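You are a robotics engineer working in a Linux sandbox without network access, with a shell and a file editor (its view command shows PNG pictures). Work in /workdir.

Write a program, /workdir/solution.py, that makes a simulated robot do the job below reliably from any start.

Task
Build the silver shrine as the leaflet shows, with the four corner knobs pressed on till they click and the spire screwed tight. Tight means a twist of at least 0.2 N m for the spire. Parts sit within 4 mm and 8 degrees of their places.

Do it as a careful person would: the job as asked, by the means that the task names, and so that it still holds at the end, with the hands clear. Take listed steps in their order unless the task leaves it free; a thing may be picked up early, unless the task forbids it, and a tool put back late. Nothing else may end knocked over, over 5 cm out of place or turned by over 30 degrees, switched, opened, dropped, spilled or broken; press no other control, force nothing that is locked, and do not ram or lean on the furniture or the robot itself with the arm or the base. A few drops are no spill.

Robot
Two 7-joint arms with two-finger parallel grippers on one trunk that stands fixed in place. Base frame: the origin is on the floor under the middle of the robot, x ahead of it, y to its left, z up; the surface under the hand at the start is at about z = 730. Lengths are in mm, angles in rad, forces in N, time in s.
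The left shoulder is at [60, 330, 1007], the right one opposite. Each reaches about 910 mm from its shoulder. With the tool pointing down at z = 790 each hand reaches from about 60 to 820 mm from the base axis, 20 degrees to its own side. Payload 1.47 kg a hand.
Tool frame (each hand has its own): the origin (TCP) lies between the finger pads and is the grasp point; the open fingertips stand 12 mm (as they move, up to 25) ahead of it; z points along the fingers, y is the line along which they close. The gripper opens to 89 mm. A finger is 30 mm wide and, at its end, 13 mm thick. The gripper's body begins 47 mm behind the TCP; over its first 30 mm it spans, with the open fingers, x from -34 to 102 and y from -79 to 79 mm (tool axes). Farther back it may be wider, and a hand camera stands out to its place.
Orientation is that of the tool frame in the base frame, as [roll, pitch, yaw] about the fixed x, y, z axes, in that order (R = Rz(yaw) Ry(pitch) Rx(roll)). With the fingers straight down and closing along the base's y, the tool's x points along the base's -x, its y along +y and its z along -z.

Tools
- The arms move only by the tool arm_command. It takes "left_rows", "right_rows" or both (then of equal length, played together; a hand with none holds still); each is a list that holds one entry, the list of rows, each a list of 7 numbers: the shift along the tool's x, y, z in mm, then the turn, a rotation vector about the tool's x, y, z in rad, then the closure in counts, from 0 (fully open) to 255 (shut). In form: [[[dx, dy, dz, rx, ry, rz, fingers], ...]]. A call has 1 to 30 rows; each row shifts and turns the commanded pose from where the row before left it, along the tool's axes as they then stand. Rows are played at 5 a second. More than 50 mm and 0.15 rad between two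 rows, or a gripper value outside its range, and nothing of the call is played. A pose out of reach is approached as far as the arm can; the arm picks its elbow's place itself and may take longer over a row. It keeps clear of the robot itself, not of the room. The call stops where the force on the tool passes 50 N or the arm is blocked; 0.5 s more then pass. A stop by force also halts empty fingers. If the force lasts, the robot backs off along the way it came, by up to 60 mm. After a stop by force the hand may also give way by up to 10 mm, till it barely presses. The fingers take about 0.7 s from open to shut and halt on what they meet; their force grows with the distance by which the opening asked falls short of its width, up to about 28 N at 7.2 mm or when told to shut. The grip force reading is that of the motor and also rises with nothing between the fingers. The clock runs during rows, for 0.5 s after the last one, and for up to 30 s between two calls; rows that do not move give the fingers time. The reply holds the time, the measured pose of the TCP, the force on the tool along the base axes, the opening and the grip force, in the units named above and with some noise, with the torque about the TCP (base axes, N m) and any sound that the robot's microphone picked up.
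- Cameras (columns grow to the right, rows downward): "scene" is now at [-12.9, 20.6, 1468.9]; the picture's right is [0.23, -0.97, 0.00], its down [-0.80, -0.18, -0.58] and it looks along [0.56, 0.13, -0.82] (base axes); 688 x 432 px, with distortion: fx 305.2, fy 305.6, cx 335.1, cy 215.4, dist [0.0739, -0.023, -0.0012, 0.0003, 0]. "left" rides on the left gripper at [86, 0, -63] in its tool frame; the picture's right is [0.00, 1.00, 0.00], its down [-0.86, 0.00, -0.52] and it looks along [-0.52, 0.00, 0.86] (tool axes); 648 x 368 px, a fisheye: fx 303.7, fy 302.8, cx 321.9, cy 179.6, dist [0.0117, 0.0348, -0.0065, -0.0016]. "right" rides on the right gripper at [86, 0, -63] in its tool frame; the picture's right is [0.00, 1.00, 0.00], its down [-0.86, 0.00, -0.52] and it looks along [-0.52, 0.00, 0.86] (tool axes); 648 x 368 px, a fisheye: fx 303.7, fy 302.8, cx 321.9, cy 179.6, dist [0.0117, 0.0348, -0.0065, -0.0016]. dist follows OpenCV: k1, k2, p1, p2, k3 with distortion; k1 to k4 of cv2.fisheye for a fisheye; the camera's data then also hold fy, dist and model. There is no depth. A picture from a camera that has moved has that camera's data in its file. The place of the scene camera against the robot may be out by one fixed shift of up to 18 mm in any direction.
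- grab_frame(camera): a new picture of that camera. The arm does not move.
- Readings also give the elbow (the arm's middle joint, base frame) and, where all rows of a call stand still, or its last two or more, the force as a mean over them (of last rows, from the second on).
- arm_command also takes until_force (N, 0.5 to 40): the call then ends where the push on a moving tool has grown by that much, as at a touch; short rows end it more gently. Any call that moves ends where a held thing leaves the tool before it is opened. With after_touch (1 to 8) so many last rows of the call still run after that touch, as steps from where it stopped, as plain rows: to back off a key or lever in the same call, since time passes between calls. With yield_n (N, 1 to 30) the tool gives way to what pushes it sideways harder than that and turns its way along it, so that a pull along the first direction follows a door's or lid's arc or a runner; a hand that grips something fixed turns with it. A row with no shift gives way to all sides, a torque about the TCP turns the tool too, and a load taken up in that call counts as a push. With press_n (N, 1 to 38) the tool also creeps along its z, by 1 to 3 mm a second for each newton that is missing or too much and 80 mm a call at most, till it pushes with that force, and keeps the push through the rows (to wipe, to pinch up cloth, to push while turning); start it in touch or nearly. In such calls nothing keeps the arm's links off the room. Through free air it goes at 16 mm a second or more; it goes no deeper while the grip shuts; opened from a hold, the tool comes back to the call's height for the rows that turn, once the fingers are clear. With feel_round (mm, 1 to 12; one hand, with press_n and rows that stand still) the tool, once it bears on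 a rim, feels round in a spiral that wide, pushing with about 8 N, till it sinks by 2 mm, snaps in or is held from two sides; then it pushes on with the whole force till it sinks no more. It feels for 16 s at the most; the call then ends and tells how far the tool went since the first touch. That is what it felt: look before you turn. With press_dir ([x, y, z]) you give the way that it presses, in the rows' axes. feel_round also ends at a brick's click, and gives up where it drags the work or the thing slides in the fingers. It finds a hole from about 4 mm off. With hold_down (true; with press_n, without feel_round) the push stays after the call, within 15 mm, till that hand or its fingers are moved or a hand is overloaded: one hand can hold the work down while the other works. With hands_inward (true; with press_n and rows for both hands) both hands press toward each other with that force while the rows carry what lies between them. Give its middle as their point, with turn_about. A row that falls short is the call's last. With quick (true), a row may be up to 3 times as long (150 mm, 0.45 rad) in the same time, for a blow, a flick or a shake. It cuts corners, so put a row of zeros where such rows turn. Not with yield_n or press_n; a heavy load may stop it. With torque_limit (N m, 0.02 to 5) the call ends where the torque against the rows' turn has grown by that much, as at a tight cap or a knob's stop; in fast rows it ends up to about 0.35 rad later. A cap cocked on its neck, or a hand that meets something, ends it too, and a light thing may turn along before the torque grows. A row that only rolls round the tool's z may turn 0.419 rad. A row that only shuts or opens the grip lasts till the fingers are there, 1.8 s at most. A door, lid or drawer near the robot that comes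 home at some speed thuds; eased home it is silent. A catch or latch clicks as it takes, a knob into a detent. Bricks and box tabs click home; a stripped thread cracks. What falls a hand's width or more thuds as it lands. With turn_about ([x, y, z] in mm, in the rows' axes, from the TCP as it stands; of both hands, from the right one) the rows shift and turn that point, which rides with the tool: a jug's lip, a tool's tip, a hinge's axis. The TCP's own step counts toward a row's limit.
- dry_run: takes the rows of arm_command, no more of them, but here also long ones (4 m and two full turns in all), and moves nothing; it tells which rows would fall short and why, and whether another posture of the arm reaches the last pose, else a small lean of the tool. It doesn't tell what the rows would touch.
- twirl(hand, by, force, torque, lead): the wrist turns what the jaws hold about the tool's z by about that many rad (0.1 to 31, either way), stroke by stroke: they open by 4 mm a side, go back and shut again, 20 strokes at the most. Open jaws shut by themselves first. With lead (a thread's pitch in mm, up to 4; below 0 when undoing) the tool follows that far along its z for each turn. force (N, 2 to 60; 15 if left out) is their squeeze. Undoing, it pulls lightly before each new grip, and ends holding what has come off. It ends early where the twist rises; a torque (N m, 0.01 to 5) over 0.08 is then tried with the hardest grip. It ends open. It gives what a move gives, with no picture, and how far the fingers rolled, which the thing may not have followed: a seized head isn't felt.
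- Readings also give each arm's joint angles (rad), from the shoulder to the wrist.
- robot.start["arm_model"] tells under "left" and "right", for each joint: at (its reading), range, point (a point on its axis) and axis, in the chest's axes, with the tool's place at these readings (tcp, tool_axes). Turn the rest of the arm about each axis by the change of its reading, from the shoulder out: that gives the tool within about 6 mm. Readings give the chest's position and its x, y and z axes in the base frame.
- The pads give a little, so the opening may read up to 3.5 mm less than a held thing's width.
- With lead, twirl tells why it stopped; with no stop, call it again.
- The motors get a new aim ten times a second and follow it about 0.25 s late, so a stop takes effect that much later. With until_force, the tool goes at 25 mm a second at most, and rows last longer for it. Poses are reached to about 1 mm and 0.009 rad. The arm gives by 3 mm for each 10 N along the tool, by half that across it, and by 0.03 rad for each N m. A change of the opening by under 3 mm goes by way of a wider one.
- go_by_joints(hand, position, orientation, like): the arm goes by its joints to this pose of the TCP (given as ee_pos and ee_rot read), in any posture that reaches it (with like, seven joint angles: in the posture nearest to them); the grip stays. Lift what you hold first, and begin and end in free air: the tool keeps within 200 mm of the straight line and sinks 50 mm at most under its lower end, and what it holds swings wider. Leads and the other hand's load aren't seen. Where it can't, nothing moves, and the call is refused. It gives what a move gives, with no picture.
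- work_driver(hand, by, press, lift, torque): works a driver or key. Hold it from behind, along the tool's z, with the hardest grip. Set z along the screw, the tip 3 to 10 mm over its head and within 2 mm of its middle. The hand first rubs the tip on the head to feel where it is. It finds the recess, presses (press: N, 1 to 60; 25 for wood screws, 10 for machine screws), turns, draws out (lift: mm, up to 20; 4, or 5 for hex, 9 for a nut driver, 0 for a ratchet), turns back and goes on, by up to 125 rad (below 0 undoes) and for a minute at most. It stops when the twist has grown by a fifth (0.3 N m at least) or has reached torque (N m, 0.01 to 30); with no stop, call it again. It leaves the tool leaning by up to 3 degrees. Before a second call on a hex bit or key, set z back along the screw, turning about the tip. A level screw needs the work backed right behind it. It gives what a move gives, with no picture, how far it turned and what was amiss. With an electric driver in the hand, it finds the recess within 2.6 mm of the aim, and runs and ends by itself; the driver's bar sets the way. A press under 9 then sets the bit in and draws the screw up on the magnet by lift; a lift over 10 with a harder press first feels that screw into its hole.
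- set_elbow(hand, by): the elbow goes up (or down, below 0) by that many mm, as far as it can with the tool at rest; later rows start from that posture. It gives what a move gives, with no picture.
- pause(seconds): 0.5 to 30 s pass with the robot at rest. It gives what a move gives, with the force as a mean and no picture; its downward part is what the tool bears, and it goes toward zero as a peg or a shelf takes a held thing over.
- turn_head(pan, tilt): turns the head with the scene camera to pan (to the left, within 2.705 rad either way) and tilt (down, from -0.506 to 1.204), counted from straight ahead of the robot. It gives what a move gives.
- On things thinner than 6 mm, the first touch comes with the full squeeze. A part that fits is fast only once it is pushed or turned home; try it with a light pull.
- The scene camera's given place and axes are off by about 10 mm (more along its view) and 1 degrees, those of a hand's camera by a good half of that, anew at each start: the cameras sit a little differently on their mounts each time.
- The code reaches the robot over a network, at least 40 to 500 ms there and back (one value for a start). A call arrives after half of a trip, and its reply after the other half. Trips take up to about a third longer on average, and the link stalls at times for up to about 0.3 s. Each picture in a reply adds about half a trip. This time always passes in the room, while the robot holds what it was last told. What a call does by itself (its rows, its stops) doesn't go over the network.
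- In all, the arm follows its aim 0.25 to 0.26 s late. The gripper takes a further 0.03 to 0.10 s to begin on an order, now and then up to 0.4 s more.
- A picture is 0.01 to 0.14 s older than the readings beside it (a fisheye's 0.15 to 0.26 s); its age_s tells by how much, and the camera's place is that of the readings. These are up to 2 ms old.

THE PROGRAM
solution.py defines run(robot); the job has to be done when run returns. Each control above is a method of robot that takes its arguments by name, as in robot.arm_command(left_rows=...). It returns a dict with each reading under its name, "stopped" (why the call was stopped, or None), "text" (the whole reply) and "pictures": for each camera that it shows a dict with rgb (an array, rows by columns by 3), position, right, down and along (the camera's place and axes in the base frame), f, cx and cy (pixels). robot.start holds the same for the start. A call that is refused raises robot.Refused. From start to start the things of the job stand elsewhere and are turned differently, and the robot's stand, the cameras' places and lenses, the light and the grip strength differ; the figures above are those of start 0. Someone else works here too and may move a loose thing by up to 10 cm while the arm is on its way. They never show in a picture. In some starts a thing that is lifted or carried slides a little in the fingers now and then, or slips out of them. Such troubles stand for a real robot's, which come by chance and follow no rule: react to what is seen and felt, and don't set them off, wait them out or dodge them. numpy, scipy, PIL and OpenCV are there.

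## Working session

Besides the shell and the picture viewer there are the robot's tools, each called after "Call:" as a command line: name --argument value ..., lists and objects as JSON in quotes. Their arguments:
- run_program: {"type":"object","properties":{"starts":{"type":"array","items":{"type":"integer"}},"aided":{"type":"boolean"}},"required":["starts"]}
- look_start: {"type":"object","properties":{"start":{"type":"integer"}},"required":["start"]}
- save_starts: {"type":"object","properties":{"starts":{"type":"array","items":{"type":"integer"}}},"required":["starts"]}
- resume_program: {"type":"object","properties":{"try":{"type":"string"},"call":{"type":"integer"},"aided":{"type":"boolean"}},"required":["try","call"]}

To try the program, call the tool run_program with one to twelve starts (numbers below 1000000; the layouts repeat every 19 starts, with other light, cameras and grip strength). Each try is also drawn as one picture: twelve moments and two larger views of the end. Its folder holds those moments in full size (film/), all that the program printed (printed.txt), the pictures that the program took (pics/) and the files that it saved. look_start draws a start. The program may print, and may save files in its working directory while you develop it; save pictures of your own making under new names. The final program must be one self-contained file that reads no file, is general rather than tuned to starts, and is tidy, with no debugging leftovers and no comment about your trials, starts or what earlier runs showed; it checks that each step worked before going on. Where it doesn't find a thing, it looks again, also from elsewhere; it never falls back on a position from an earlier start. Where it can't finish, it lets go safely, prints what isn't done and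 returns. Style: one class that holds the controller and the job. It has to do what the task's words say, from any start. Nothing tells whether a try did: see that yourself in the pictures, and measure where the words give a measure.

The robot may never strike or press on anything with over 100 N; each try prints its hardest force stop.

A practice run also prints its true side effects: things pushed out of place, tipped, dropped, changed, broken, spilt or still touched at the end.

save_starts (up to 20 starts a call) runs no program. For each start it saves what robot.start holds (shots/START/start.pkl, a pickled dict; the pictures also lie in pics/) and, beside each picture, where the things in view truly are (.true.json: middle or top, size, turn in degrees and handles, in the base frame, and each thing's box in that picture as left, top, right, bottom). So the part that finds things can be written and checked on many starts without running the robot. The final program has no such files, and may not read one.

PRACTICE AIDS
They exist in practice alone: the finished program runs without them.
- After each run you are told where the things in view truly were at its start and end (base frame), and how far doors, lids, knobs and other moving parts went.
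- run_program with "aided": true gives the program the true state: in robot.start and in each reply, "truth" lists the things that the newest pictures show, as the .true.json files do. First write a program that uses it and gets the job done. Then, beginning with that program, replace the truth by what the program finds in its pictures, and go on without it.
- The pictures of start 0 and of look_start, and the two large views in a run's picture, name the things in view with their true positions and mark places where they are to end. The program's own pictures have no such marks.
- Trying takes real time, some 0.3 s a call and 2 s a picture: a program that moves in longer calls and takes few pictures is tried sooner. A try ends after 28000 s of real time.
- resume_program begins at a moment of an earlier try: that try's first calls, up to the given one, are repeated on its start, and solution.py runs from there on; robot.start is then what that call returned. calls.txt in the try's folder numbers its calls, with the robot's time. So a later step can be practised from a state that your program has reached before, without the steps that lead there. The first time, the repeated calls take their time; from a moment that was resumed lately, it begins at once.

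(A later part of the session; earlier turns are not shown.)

```bash
cd /workdir; cat src/b_move.py; cat dev/tail.py
```

```text
class ShrineBuilder:
    """Moves the arms, keeps a model of the table from the hand cameras and builds the shrine."""

    def __init__(self, robot):
        self.robot = robot
        self.state = dict(robot.start)
        self.arms = robot.start["arm_model"]
        self.chest = pose(robot.start["chest position"], np.array(robot.start["chest axes"]).T)
        self.opening = {hand: OPEN for hand in SIDE}
        self.mounts = {hand: np.eye(4) for hand in SIDE}
        self.offsets = {hand: np.zeros(3) for hand in SIDE}
        self.held = {hand: None for hand in SIDE}
        self.parked = {hand: False for hand in SIDE}
        self.calibrated = False
        self.things = []
        self.sounds = []
        self.postures = {}
        self.snags = []
        self.recent = []
        self.blanks = []

    # ------------------------------------------------------------------ arms

    def command(self, tool, **arguments):
        """Calls one of the robot's tools; returns why it stopped, if it did."""
        reply = getattr(self.robot, tool)(**arguments)
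        self.state.update(reply)
        if reply.get("heard"):
            self.sounds.append(str(reply["heard"]))
        return reply["stopped"]

    def heard(self, sound):
        return any(sound in entry for entry in self.sounds)

    def tcp(self, hand):
        return pose(self.state[hand + "_ee_pos"] + self.offsets[hand],
                    Rotation.from_euler("xyz", self.state[hand + "_ee_rot"]).as_matrix())

    def joints(self, hand):
        return np.array(self.state[hand + "_joint angles"])

    def width(self, hand):
        return self.state[hand + "_width"]

    def shoulder(self, hand):
        return apply(self.chest, self.arms[hand]["point"][0])

    def nearest(self, point):
        return min(SIDE, key=lambda hand: norm(point - self.shoulder(hand)))

    def outward(self, hand, point):
        """The heading from the shoulder toward a point."""
        return bearing(point - self.shoulder(hand))

    def forward(self, hand, angles):
        """The tool's pose, and a point on and the axis of each joint, at these angles."""
        arm = self.arms[hand]
        turn, shift, points, axes = self.chest[:3, :3], self.chest[:3, 3], [], []
        for point, axis, angle in zip(np.array(arm["point"]), unit(np.array(arm["axis"])), angles - arm["at"]):
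            points.append(turn @ point + shift)
            axes.append(turn @ axis)
            turn = turn @ rot(axis * angle)
            shift = points[-1] - turn @ point
        return pose(turn @ arm["tcp"] + shift, turn @ np.array(arm["tool_axes"]).T), np.array(points), np.array(axes)

    def posture(self, hand, goal):
        """Joint angles, with the elbow up, that reach a tool pose; None if there are none."""
        wrist = apply(goal, (0, 0, -250))
        if norm(wrist - self.shoulder(hand)) > 740:
            return None
        low, high = np.array(self.arms[hand]["range"]).T
        outward = self.outward(hand, wrist)
        roll = (outward - bearing(goal[:, 1]) + np.pi / 2) % (2 * np.pi) - np.pi
        angles = np.array([-SIDE[hand] * outward, 0, 0, 1.9, 0, 1.2, -SIDE[hand] * np.clip(roll, -2.7, 2.7)])
        upright = np.array([0, 0, 0.02, 0, 0, 0, 0])
        for _ in range(30):
            tool, points, axes = self.forward(hand, angles)
            error = np.concatenate([(goal - tool)[:3, 3] / 200, rotvec(goal[:3, :3] @ tool[:3, :3].T)])
            excess = angles - np.clip(angles, low + 0.3, high - 0.3)
            system = np.vstack([np.cross(axes, tool[:3, 3] - points).T / 200, axes.T,
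                                np.diag(upright), 0.1 * np.diag(excess != 0), 0.02 * np.eye(7)])
            wanted = np.concatenate([error, -upright * angles, -0.1 * excess, np.zeros(7)])
            step = np.linalg.solve(system.T @ system, system.T @ wanted)
            angles = angles + step * min(1, 0.4 / (abs(step).max() + 1e-12))
            if abs(step).max() < 3e-3:
                break
        inside = (angles > low + 0.12).all() and (angles < high - 0.12).all() and angles[3] > 0.45
        return angles if inside and norm(error) < 0.008 else None

    def arm_points(self, hand, angles):
        """Points around the wrist and the forearm."""
        points = self.forward(hand, angles)[1]
        middles = np.array([points[4], points[6], (points[3] + points[4]) / 2, points[3]])
        return (middles[:, None] + 65 * BALL).reshape(-1, 3)

    def row(self, hand, motion=(0, 0, 0, 0, 0, 0)):
        return [*map(float, motion), float(np.clip((OPEN - self.opening[hand]) / 0.349, 0, 255))]

    def play(self, hand, rows, **options):
        self.parked[hand] = False
        for first in range(0, len(rows), 30):
            stopped = self.command("arm_command", **{hand + "_rows": [rows[first:first + 30]]}, **options)
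            if stopped:
                return stopped
        return None

    def line(self, hand, goal, step=35, **options):
        """Moves the tool straight to a pose; returns why it stopped short, if it did."""
        now = self.tcp(hand)
        shift, turn = (goal - now)[:3, 3], rotvec(inv(now) @ goal)
        count = int(np.ceil(max(1, norm(shift) / step, norm(turn) / 0.14)))
        return self.play(hand, [self.row(hand, np.r_[shift @ now[:3, :3] @ rot(turn * i / count), turn] / count)
                                for i in range(count)], **options)

    def trim(self, hand, goal, tolerance=0.5):
        """Takes out what a move has left between the tool and its goal; False if much of it stays."""
        for _ in range(4):
            if near(self.tcp(hand), goal, tolerance, 0.008) or self.line(hand, goal, until_force=8):
                break
        return near(self.tcp(hand), goal, 3, 0.05)

    def jaws(self, hand, opening):
        self.opening[hand] = min(opening, OPEN)
        self.play(hand, [self.row(hand)])
        self.command("pause", seconds=0.5)

    def holds(self, hand):
        return self.width(hand) > 2

    def body(self, hand):
        """Points on the hand and on what it holds, in the tool frame."""
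        part = self.held[hand]
        points = hand_points(self.width(hand) if part else 18, min(self.width(hand), OPEN))[::3]
        return np.vstack([points, apply(part.hold, part.kind.points)]) if part else points

    def raised(self, hand, frame, level):
        """The pose at that height above a frame, drawn toward the shoulder as far as reach needs."""
        inward = unit((self.shoulder(hand) - frame[:3, 3]) * (1, 1, 0))
        for pull in range(0, 180, 20):
            higher = shifted(frame, pull * inward + (level - frame[2, 3]) * UP)
            angles = self.posture(hand, higher)
            if angles is not None:
                return higher, angles
        return None, None

    def route(self, hand, goal):
        """The lowest way to a goal that goes up, across by the joints and down; None if none is clear."""
        now, body, relief = self.tcp(hand), self.body(hand), self.relief()
        wide, close = np.maximum(widened(relief, 20) + 22, MAT_Z + 48), widened(relief, 1)
        for level in max(now[2, 3], goal[2, 3]) + np.arange(0, 330, 30):
            out, first = (now, self.joints(hand)) if level < now[2, 3] + 1 else self.raised(hand, now, level)
            back, last = self.raised(hand, goal, level)
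            if out is None or back is None:
                continue
            across = [first + share * (last - first) for share in np.linspace(0, 1, 25)]
            slanted = [shifted(a, share * (b - a)[:3, 3]) for a, b in ((now, out), (goal, back))
                       for share in np.linspace(0.1, 1, 10) if norm((b - a)[:2, 3]) > 1]
            if (all(above(wide, apply(self.forward(hand, angles)[0], body)) for angles in across)
                    and all(above(relief, self.arm_points(hand, angles)) for angles in across)
                    and all(above(close, apply(frame, body)) for frame in slanted)):
                return out, back, last
        return None

    def travel(self, hand, goal):
        """Takes the hand from free air to a pose in free air, clear of all known things."""
        for detour in (None, self.middle_pose(hand), self.rest_pose(hand)):
            if detour is not None:
                self.follow(hand, detour)
            if self.follow(hand, goal):
                return
        self.snags.append((hand, goal))
        raise RuntimeError(f"the {hand} hand finds no way")

    def follow(self, hand, goal):
        way = self.route(hand, goal)
        if way is None:
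            return False
        out, back, angles = way
        stopped = norm((out - self.tcp(hand))[:3, 3]) > 2 and self.line(hand, out)
        if not stopped:
            self.parked[hand] = False
            try:
                stopped = self.command("go_by_joints", hand=hand, like=angles.tolist(),
                                       position=(back[:3, 3] - self.offsets[hand]).tolist(),
                                       orientation=Rotation.from_matrix(back[:3, :3]).as_euler("xyz").tolist())
            except self.robot.Refused:
                return False
        if not stopped and norm((goal - back)[:3, 3]) > 2:
            stopped = self.line(hand, goal, step=20)
        if stopped:
            raise RuntimeError(f"the {hand} hand was stopped on its way: {stopped}")
        if self.held[hand] and not self.holds(hand):
            raise RuntimeError(f"the {self.held[hand].name} slipped out")
        return True

    def rest_pose(self, hand):
        return downward((330, SIDE[hand] * 500, 1100), -SIDE[hand] * np.pi / 2)

    def middle_pose(self, hand):
        return downward((430, SIDE[hand] * 250, 1140), 0)

    def park(self, hand):
        if not self.parked[hand]:
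            self.travel(hand, self.rest_pose(hand))
            self.parked[hand] = True



# ======== development harness ========
import pickle, time, traceback
np.set_printoptions(linewidth=200,suppress=True,precision=1)
TN={'arch':'red arch','seat':'lotus seat','cushion':'velvet cushion','vase':'little vase','dome':'shrine dome','platform':'shrine platform'}
def f2(x): return '['+' '.join('%.2f'%v for v in x)+']'
def short(T): return '%s t%d'%(np.round(T[:3,3]).astype(int),np.degrees(tilt(T)))
class Dev(ShrineBuilder):
    n=0; pics=0; t0=time.time(); c0=time.process_time(); DROP={}
    def log(s,*a):
        with open('log.txt','a') as f: print('%d %.0fs'%(s.n,s.state['t']),*a,file=f)
    @classmethod
    def restore(c,robot,path):
        d=pickle.load(open(path,'rb')); s=c(robot); T=d.pop('things'); d.pop('arms'); d.pop('chest'); vars(s).update(d)
        s.things=[Record(**t) for t in T]
        for t in s.things:
            t.kind=KINDS[t.name]; t.carrier=None if t.carrier is None else s.things[t.carrier]
            if getattr(t,'place',None) is not None: t.place=[p for n,_,P in STEPS if n==t.name for p in P if np.allclose(p,t.place)][0]
        s.tray=s.named('tray')[0]; s.platform=s.named('platform')[0]; s.explore=lambda:None; return s
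    def command(s,tool,**k):
        s.n+=1
        try: r=super().command(tool,**k)
        except s.robot.Refused as e: s.log('REFUSED',tool,str(e)[:150]); raise
        st=s.state
        if s.sounds and s.sounds!=getattr(s,'_snd',None): s.log('HEARD',s.sounds[-1])
        s._snd=list(s.sounds)
        if r and 'as much as was asked' not in r: s.log('STOP',tool,r[:140])
        if tool=='twirl' or k.get('feel_round'): s.log(tool,st['text'].split('head pan')[1][22:].replace('\n','; ')[:300])
        return r
    def photograph(s,hand):
        g=s.robot.grab_frame; keep={}
        class R:
            Refused=s.robot.Refused
            def __getattr__(_,n): return getattr(real,n)
            def grab_frame(_,**k): keep.update(g(**k)); return keep
        real=s.robot; s.robot=R()
        try: v=super().photograph(hand)
        finally: s.robot=real
        s.n+=1; s.pics+=1; v.id=s.pics
        if 'truth' in keep: s.state['truth']=keep['truth']
        P=dict(keep['pictures'][hand])
        pickle.dump((P,s.offsets,{k:x for k,x in s.state.items() if k not in('pictures','arm_model')},s.mounts,[(t.name,t.pose,t.state,getattr(t,'hold',None)) for t in s.things]),open(f'p{s.pics:03d}_{hand}_.pkl','wb'))
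        return v
    def snapshot(s,tag):
        pickle.dump({k:v for k,v in vars(s).items() if k not in('robot','state','things','held','tray','platform','last','postures','explore')}|{'things':[{k:(v if k not in('kind','carrier','place') else None if k=='kind' or v is None else [i for i,u in enumerate(s.things) if u is v][0] if k=='carrier' else v) for k,v in vars(t).items()} for t in s.things]},open(f'snap_{s.n}_{tag}.pkl','wb'))
    def true(s,p,T=None):
        L=[t for t in s.state.get('truth',[]) if t['name']==TN.get(p.name,p.name) or p.name in t['name']]
        if not L: return ''
        c=apply(p.pose if T is None else T,p.kind.middle); t=min(L,key=lambda t:norm(c-t['centre']))
        return 'TRUE %s t%s'%(c-t['centre'],t['tilt']) if norm(c-t['centre'])<25 else 'TRUE? %s'%[(t['centre'],t['tilt']) for t in L if len(L)<3]
    def fit_with_mounts(s,*a):
        f=super().fit_with_mounts(*a); s.log('mounts %.2f min %.2f n %d'%(f.score,np.nanmin(f.scores),len(f.scores)),f.pose[:3,3],f.offsets['left']); return f
    def find_lost(s,views):
        lost=[t for t in s.things if t.state=='lost']; super().find_lost(views)
        s.log('found p%d'%s.pics,' '.join('%s %s;'%(t.name,short(t.pose)) if t.state!='lost' else t.name+' MISSING;' for t in lost))
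    def refine(s,*a,**k): s.last=super().refine(*a,**k); return s.last
    def settle(s,*a,**k): s.last=super().settle(*a,**k); return s.last
    def identify(s,*a,**k): s.last=super().identify(*a,**k); return s.last
    def spots(s,shape,views,mask,known):
        P=super().spots(shape,views,mask,known)
        if mask=='changed': s.log('changed p%d'%s.pics,len(views),np.round(P[:4]).tolist())
        return P
    def examine(s,p,a):
        super().examine(p,a); s.log('examine p%d'%s.pics,p.name,p.state,'%.2f'%s.last.score,short(p.pose),'moved',s.centre(p)-a,s.true(p))
    def advance(s,name,*a):
        s.snapshot(name)
        if time.process_time()-s.c0>s.CPU: raise LookupError('cpu limit')
        try: super().advance(name,*a)
        except RuntimeError as e: s.log('TROUBLE',e); raise
    def seek(s,part,turn):
        super().seek(part,turn)
        if part.state=='lost' and s.SKIP: s.log('  lost',s.true(part) if part.pose is not None else ''); raise LookupError('not found')
    UNTIL=None; SKIP=False; CPU=650
    def mount(s,name,*a):
        try: super().mount(name,*a)
        except (RuntimeError,LookupError) as e:
            if not s.SKIP or name in('pillar','canopy') or type(e) not in(RuntimeError,LookupError): raise
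            s.log('SKIP',name,e); s.fails=0
            for t in s.named(name,'lost'): t.state='held'
        if name==s.UNTIL: raise LookupError('until')
    def plan(s,parts,*a,**k):
        p=super().plan(parts,*a,**k)
        if not p: s.log('NO PLAN',[(t.name,short(t.pose)) for t in parts])
        if p: s.log('PLAN',p.part.name,p.take.hand,'cost %.1f lean %.2f spare %d'%(p.cost,p.take.grip.lean,p.take.spare),short(p.part.pose),'->','STATION' if p.base is s.tray else p.place[:2,3],'HANDOVER' if p.meeting is not None else '','cpu %.0f real %.0f'%(time.process_time()-s.c0,time.time()-s.t0))
        return p
    def drag(s,plan):
        a=s.centre(plan.part); s.log('DRAG',plan.part.name,plan.hand,plan.shift,short(plan.tool)); super().drag(plan); s.log('  dragged',plan.part.state,s.centre(plan.part)-a)
    def inspect(s,plan):
        a=plan.part.pose; r=super().inspect(plan); p=plan.part
        s.log('  inspect p%d'%s.pics,r,'%.2f'%s.last.score,f2(s.last.scores),'moved',(p.pose-a)[:3,3],'t%.0f'%np.degrees(tilt(p.pose)),s.true(p)); return r
    def close_on(s,part,move,tool):
        r=super().close_on(part,move,tool)
        if not r or abs(s.closed-move.grip.width)>1.2: s.log('  close',r,s.closed,'of',move.grip.width,s.true(part))
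        return r
    def jaws(s,hand,opening):
        super().jaws(hand,opening)
        if opening==0: s.closed=s.width(hand)
    def hand_over(s,plan):
        s.log('  handover',s.true(plan.part,s.tcp(plan.take.hand)@plan.part.hold)); super().hand_over(plan); s.log('  handed',s.width(plan.put.hand))
    def glance(s,hand):
        a=s.deck().pose; r=super().glance(hand); s.log('  glance p%d'%s.pics,r,'%.2f'%s.last.score,(s.last.pose-a)[:3,3],'yaw %.1f'%np.degrees(rotvec(inv(a)@s.last.pose)[2])); return r
    def track_shrine(s,views):
        a=s.deck().pose; r=super().track_shrine(views); b=s.deck().pose; f=s.refine(s.deck().kind,b,views,LEVEL,(1.2,),s.relief(s.deck()))
        s.log('  track p%d'%s.pics,r is not None,'%.2f'%f.score,f2(f.scores),(b-a)[:2,3],'yaw %.1f'%np.degrees(rotvec(inv(a)@b)[2]),s.true(s.deck())); return r
    def sink(s,hand,goal,feel):
        part=s.held[hand]; t=s.true(part,s.tcp(hand)@part.hold); n=s.n
        r=super().sink(hand,goal,feel); s.log('  sink',bool(r),(s.tcp(hand)-goal)[:3,3],'calls',s.n-n,'w',s.width(hand),'held',t); return r
    def put(s,plan):
        name,hand=plan.part.name,plan.put.hand
        if s.DROP.get(name):
            s.DROP[name]-=1; rng=np.random.default_rng(int(1000*s.state['t'])); now=s.tcp(hand)
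            goal=shifted(plan.base.pose@plan.target@inv(plan.part.hold),(plan.part.kind.entry+25)*UP); out,back,_=s.route(hand,goal)
            mid=shifted(back,rng.uniform(0,1)*(out-back)[:3,3]); s.line(hand,out)
            if s.posture(hand,mid) is not None: s.follow(hand,mid)
            s.opening[hand]=plan.put.grip.width+6; v=rng.normal(size=2)*6; s.play(hand,[s.row(hand,(*v,0,0,0,0))]*3); s.jaws(hand,0); s.log('INJECTED DROP',name,short(s.tcp(hand)@plan.part.hold))
        super().put(plan)
def go(d):
    try: d.run()
    except LookupError as e: d.log(repr(e) if type(e) is LookupError else traceback.format_exc())
    except Exception: d.log(traceback.format_exc()); print(traceback.format_exc()[-700:])
    d.log('END cpu %.0f real %.0f'%(time.process_time()-d.c0,time.time()-d.t0))
def run(robot): go(Dev(robot))
```

```bash
cd /workdir; cat src/f_job.py
```

```text
    # -------------------------------------------------------------- handling

    def rise(self, part, tool):
        """How far the hand must go from a part for the fingers to be well over it."""
        top = apply(part.pose, part.kind.points)[:, 2].max()
        return max(50, top + 15 - apply(tool, np.vstack(finger_pieces(18)))[:, 2].min())

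    def inspect(self, plan):
        """Looks closely at a part and ends over it, ready to grip; False if the plan no longer suits."""
        hand, part = plan.take.hand, plan.part
        tool, middle = part.pose @ plan.take.tool, self.centre(part)
        side = np.angle(np.exp(1j * (bearing(tool[:, 1]) + QUARTER - self.outward(hand, middle))))
        turns = side - np.copysign((1.5,) if part.state == "racked" else (3.0, 1.5), side)
        views = self.look_at(hand, middle, turns, 150 + part.kind.size.max() / 2)
        self.travel(hand, shifted(tool, self.rise(part, tool) * approach(tool)))
        views.append(self.photograph(hand))
        relief = self.relief(part)
        if part.state == "racked":
            fit = max((self.refine(part.kind, part.pose, views, LEVEL, spreads, relief)
                       for spreads in ((2.5, 1.5, 1.2), (6, 4, 2.5, 1.5, 1.2))), key=lambda f: f.score)
        else:
            fit = self.settle(part.kind, part.pose, views, relief)
        if fit.score < 0.12 or (part.state == "loose" and fit.scores[-1] < 0.08):
            part.state, part.carrier = "lost", None
            return False
        suits = near(part.pose, fit.pose, 6, 0.15)
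        part.pose = fit.pose
        return suits

    def close_on(self, part, move, tool):
        """Shuts the fingers on a part whose grip is at that tool pose; False if it is not between them."""
        slack = inv(self.tcp(move.hand)) @ tool
        self.jaws(move.hand, 0)
        if abs(self.width(move.hand) - move.grip.width) > 2.5:
            self.jaws(move.hand, move.grip.width + move.spare)
            return False
        part.hold = twist((slack[0, 3], 0, slack[2, 3], 0, rotvec(slack)[1], 0)) @ inv(move.tool)
        part.state, part.carrier, part.grip, self.held[move.hand] = "held", None, move.grip, part
        return True

    def take(self, plan):
        """Grips a part from where inspect has left the hand and lifts it clear."""
        hand, part = plan.take.hand, plan.part
        tool = part.pose @ plan.take.tool
        hover = shifted(tool, self.rise(part, tool) * approach(tool))
        self.jaws(hand, plan.take.grip.width + plan.take.spare)
        if not (self.trim(hand, hover, 1.5)
                and not self.line(hand, shifted(tool, 3 * approach(tool)), step=10, until_force=5)
                and self.trim(hand, tool) and self.close_on(part, plan.take, tool)):
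            self.line(hand, hover, step=10, until_force=10)
            self.snags.append((hand, tool))
            part.state, part.carrier = "seen", None
            raise RuntimeError(f"the {part.name} could not be gripped")
        stuck = self.line(hand, shifted(self.tcp(hand), 25 * UP), step=5, until_force=15)
        if stuck or self.line(hand, shifted(self.tcp(hand), 20 * UP), step=10) or not self.holds(hand):
            raise RuntimeError(f"the {part.name} did not come up")

    def hand_over(self, plan):
        """Gives the held part to the other hand."""
        giver, taker, part = plan.take.hand, plan.put.hand, plan.part
        back = pose((0, 0, -80))
        self.jaws(taker, plan.put.grip.width + plan.put.spare)
        self.travel(giver, plan.meeting @ inv(part.hold))
        tool = self.tcp(giver) @ part.hold @ plan.put.tool
        self.travel(taker, tool @ back)
        if (self.line(taker, tool, step=10, until_force=5) or not self.trim(taker, tool)
                or not self.holds(giver) or not self.close_on(part, plan.put, tool)):
            self.line(taker, tool @ back, step=10)
            self.snags.append((taker, tool))
            raise RuntimeError(f"the {part.name} could not be handed over")
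        self.held[giver] = None
        part.pose = pose(self.centre(part), (plan.base.pose @ plan.target)[:3, :3]) @ pose(-part.kind.middle)
        self.jaws(giver, plan.take.grip.width + 10)
        self.line(giver, self.tcp(giver) @ back, step=10, until_force=8)
        self.park(giver)

    def glance(self, hand):
        """Checks with one picture that the shrine is where it was measured, and corrects by a little."""
        deck = self.deck()
        fit = self.refine(deck.kind, deck.pose, [self.photograph(hand)], (1.5, 1.5, 0.3, 0.002, 0.002, 0.008),
                          (2.5, 1.5, 1.2), self.relief(deck))
        if fit.score < 0.12 or not near(fit.pose, deck.pose, 2, 0.02):
            return False
        self.move_shrine(fit.pose, 0.5)
        return True

    def sink(self, hand, goal, feel):
        """Lowers a held part into its place, feeling for it if need be; True once it sits."""
        entry = self.held[hand].kind.entry

        def gap():
            return self.tcp(hand)[2, 3] - goal[2, 3]

        def push(force):
            return self.line(hand, shifted(self.tcp(hand), -(gap() + 7) * UP), step=2, until_force=force)

        start = shifted(goal, (entry + 4) * UP)
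        if self.line(hand, start, step=8, until_force=5) or not self.trim(hand, start, 0.4):
            return False
        for height in np.arange(entry - 16, 3, -20):
            if self.line(hand, shifted(goal, height * UP), step=2, until_force=5):
                break
        touched = self.line(hand, shifted(goal, -7 * UP), step=2, until_force=5)
        if touched and gap() > 1.5 and self.holds(hand):
            push(10)
        inside, axes = max(3, entry - 4.5), self.tcp(hand)[:3, :3]
        if touched and gap() > inside and self.holds(hand):
            circles = np.vstack([np.zeros(3), *[ring(0, 0, radius, corners=8) for radius in (0.8, 1.4)], np.zeros((2, 3))])
            self.play(hand, [self.row(hand, (*step, 0, 0, 0)) for step in np.diff(circles, axis=0) @ axes],
                      press_n=6, press_dir=(-axes[2]).tolist())
            if feel and gap() > inside and self.holds(hand):
                self.play(hand, [self.row(hand)] * 2, press_n=8, feel_round=4, press_dir=(-axes[2]).tolist())
            if gap() < inside and self.holds(hand):
                push(6)
        return bool(touched) and gap() < inside and self.holds(hand)

    def put(self, plan):
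        """Carries the held part to its place and seats it; the fingers stay on it."""
        hand, part = plan.put.hand, plan.part
        blind = part.name == "canopy" or plan.base is self.tray

        def goal(height=0.0):
            return shifted(plan.base.pose @ plan.target @ inv(part.hold), height * UP)

        hover = part.kind.entry + 25
        for attempt in range(1 if blind else 3):
            self.travel(hand, goal(hover))
            if not blind and (attempt or not self.glance(hand)):
                self.measure_shrine(hand, 2)
                self.travel(hand, goal(hover))
            self.sounds.clear()
            if self.sink(hand, goal(), attempt > 0):
                return
            if not self.holds(hand):
                break
            self.line(hand, goal(hover), step=5, until_force=15)
        self.snags.append((hand, goal()))
        raise RuntimeError(f"the {part.name} did not go into its place")

    def click(self, hand):
        """Presses a knob down until it clicks."""
        for force in (10, 18, 28):
            if self.heard("snap"):
                return
            self.line(hand, shifted(self.tcp(hand), -12 * UP), step=2, until_force=force)
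        if not self.heard("snap"):
            raise RuntimeError("a knob did not click")

    def release(self, hand, spare, state):
        """Opens the fingers on a part that is borne by something else, and lifts the hand off it."""
        part, tool = self.held[hand], self.tcp(hand)
        self.jaws(hand, part.grip.width + spare)
        part.pose, part.state, self.held[hand] = tool @ part.hold, state, None
        self.recent, self.blanks = [], []
        self.line(hand, shifted(tool, self.rise(part, tool) * approach(tool)), step=10, until_force=8)

    def put_back(self, hand):
        """Sets the held part down where it was taken."""
        part = self.held[hand]
        spot = resting(self.relief(), part.pose[None, :3, 3], part.kind.points @ part.pose[:3, :3].T)[0]
        tool = pose(spot, part.pose[:3, :3]) @ inv(part.hold)
        self.travel(hand, shifted(tool, 25 * UP))
        self.line(hand, shifted(tool, -25 * UP), step=3, until_force=4)
        self.release(hand, 10, "seen")

    def drag(self, plan):
        """Slides a part under the shut fingertips, and looks where it has gone."""
        hand, part = plan.hand, plan.part
        self.park(OTHER[hand])
        self.jaws(hand, 0)
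        self.travel(hand, shifted(plan.tool, 50 * UP))
        self.line(hand, shifted(plan.tool, 8 * UP), step=10, until_force=4)
        self.trim(hand, shifted(plan.tool, 8 * UP))
        if self.line(hand, shifted(plan.tool, -25 * UP), step=2, until_force=3):
            self.line(hand, shifted(self.tcp(hand), plan.shift), step=4, press_n=4,
                      press_dir=(-self.tcp(hand)[2, :3]).tolist())
        self.line(hand, shifted(self.tcp(hand), 50 * UP), step=10)
        self.snags.append((hand, plan.tool))
        part.pose = shifted(part.pose, plan.shift)
        self.retrace(part)

    def brace(self, hand, canopy):
        """Bears down on the canopy with two fingertips, so that a twist cannot wring it off its pillars."""
        side = np.sign(apply(inv(canopy.pose), self.shoulder(hand))[0])
        self.jaws(hand, 40)
        for lean in (0.95, 0.8, 1.1):
            tool = (downward(apply(canopy.pose, (side * 64, 0, 12)), bearing(side * canopy.pose[:, 0]), -lean)
                    @ pose((-15, 0, -fingertip(40))))
            close = shifted(tool, 8 * UP)
            far = close @ pose((0, 0, -110))
            if self.posture(hand, close) is not None and self.follow(hand, far):
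                break
        else:
            raise RuntimeError("the canopy cannot be held")
        if (self.line(hand, close, step=15, until_force=6)
                or not self.line(hand, shifted(tool, -8 * UP), step=2, until_force=4)):
            raise RuntimeError("the canopy was not met where it had been seen")
        self.play(hand, [self.row(hand)] * 8, press_n=18, hold_down=True, press_dir=(-self.tcp(hand)[2, :3]).tolist())
        return close, far

    def screw(self, plan):
        """Screws the spire tight while the other hand holds the canopy."""
        hand, helper = plan.put.hand, OTHER[plan.put.hand]
        way_back = self.brace(helper, plan.base)
        tight = False
        for _ in range(4):
            self.command("twirl", hand=hand, by=17, lead=1, force=28, torque=0.25)
            tight = "torque asked for" in self.state["text"]
            if tight:
                break
        self.opening[hand] = self.width(hand)
        for frame in way_back:
            self.line(helper, frame, step=10)
        if not tight:
            self.release(hand, 10, "seen")
            raise RuntimeError("the spire is not tight")

    # ------------------------------------------------------------------- job

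    def carry(self, plan):
        """Carries out a plan, from the grip to the check that the part sits."""
        hand, part = plan.put.hand, plan.part
        self.take(plan)
        if plan.meeting is not None:
            self.hand_over(plan)
        self.put(plan)
        if plan.base is self.tray:
            self.release(hand, plan.put.spare, "seen")
            return
        if part.name == "knob":
            self.click(hand)
        if part.name == "spire":
            self.screw(plan)
        self.release(hand, min(plan.put.spare, 10), "mounted")
        part.pose, part.carrier, part.place = plan.base.pose @ plan.target, plan.base, plan.place
        self.measure_shrine(hand)

    def advance(self, name, base, places, attempt):
        """Gets one more part of a kind toward one of its free places."""
        for part in self.named(name, "lost"):
            if part.state == "lost":
                self.seek(part, 0.5 * (attempt % 3 - 1))
        for part in self.named(name, "seen"):
            self.examine(part, self.centre(part))
        on_shrine = [part for part in self.named(name, "loose")
                     if norm((self.centre(part) - base.pose[:3, 3])[:2]) < 110 and self.centre(part)[2] > MAT_Z + 30]
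        parts = on_shrine or self.named(name, "loose") or self.named(name, "racked")
        if not parts:
            raise RuntimeError(f"the {name} was not found")
        plan = self.plan(parts, base, places)
        if plan is None:
            for part in self.named(name, "loose"):
                slide = self.plan_drag(part)
                if slide:
                    self.drag(slide)
                    return
                part.state = "seen"
            raise RuntimeError(f"there is no way to bring the {name} to its place")
        if name == "canopy":
            self.measure_shrine(plan.put.hand, 2)
        if self.inspect(plan):
            self.carry(plan)

    def free_hands(self):
        """After a mishap, sets down what is still held and notes what has slipped out."""
        for hand in sorted(SIDE, key=lambda h: self.held[h] is not None):
            part = self.held[hand]
            if part is None:
                continue
            self.jaws(hand, 0)
            if self.holds(hand):
                self.park(OTHER[hand])
                self.put_back(hand)
            else:
                self.held[hand] = None
                self.retrace(part)

    def mount(self, name, base, places):
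        """Does one step of the leaflet."""
        for attempt in itertools.count():
            free = [p for p in places if not any(t.place is p for t in self.named(name, "mounted"))]
            if not free:
                return
            if attempt == 2 * len(places) + 6:
                raise RuntimeError(f"the {name} could not be mounted")
            try:
                self.free_hands()
                self.advance(name, base, free, attempt)
            except (RuntimeError, self.robot.Refused) as error:
                print("Trouble:", error)

    def withdraw(self):
        """Sets down what is still held and takes both hands away from the work."""
        for action in (self.free_hands, *[functools.partial(self.park, hand) for hand in SIDE]):
            try:
                action()
            except (RuntimeError, self.robot.Refused) as error:
                print("Trouble:", error)

    def run(self):
        steps = list(STEPS)
        try:
            self.explore()
            while steps:
                name, base, places = steps[0]
                self.mount(name, self.named(base)[0], places)
                steps.pop(0)
        except (RuntimeError, self.robot.Refused) as error:
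            print(f"Given up: {error}. Not done:", ", ".join(name for name, _, _ in steps))
        self.withdraw()


def run(robot):
    ShrineBuilder(robot).run()
```

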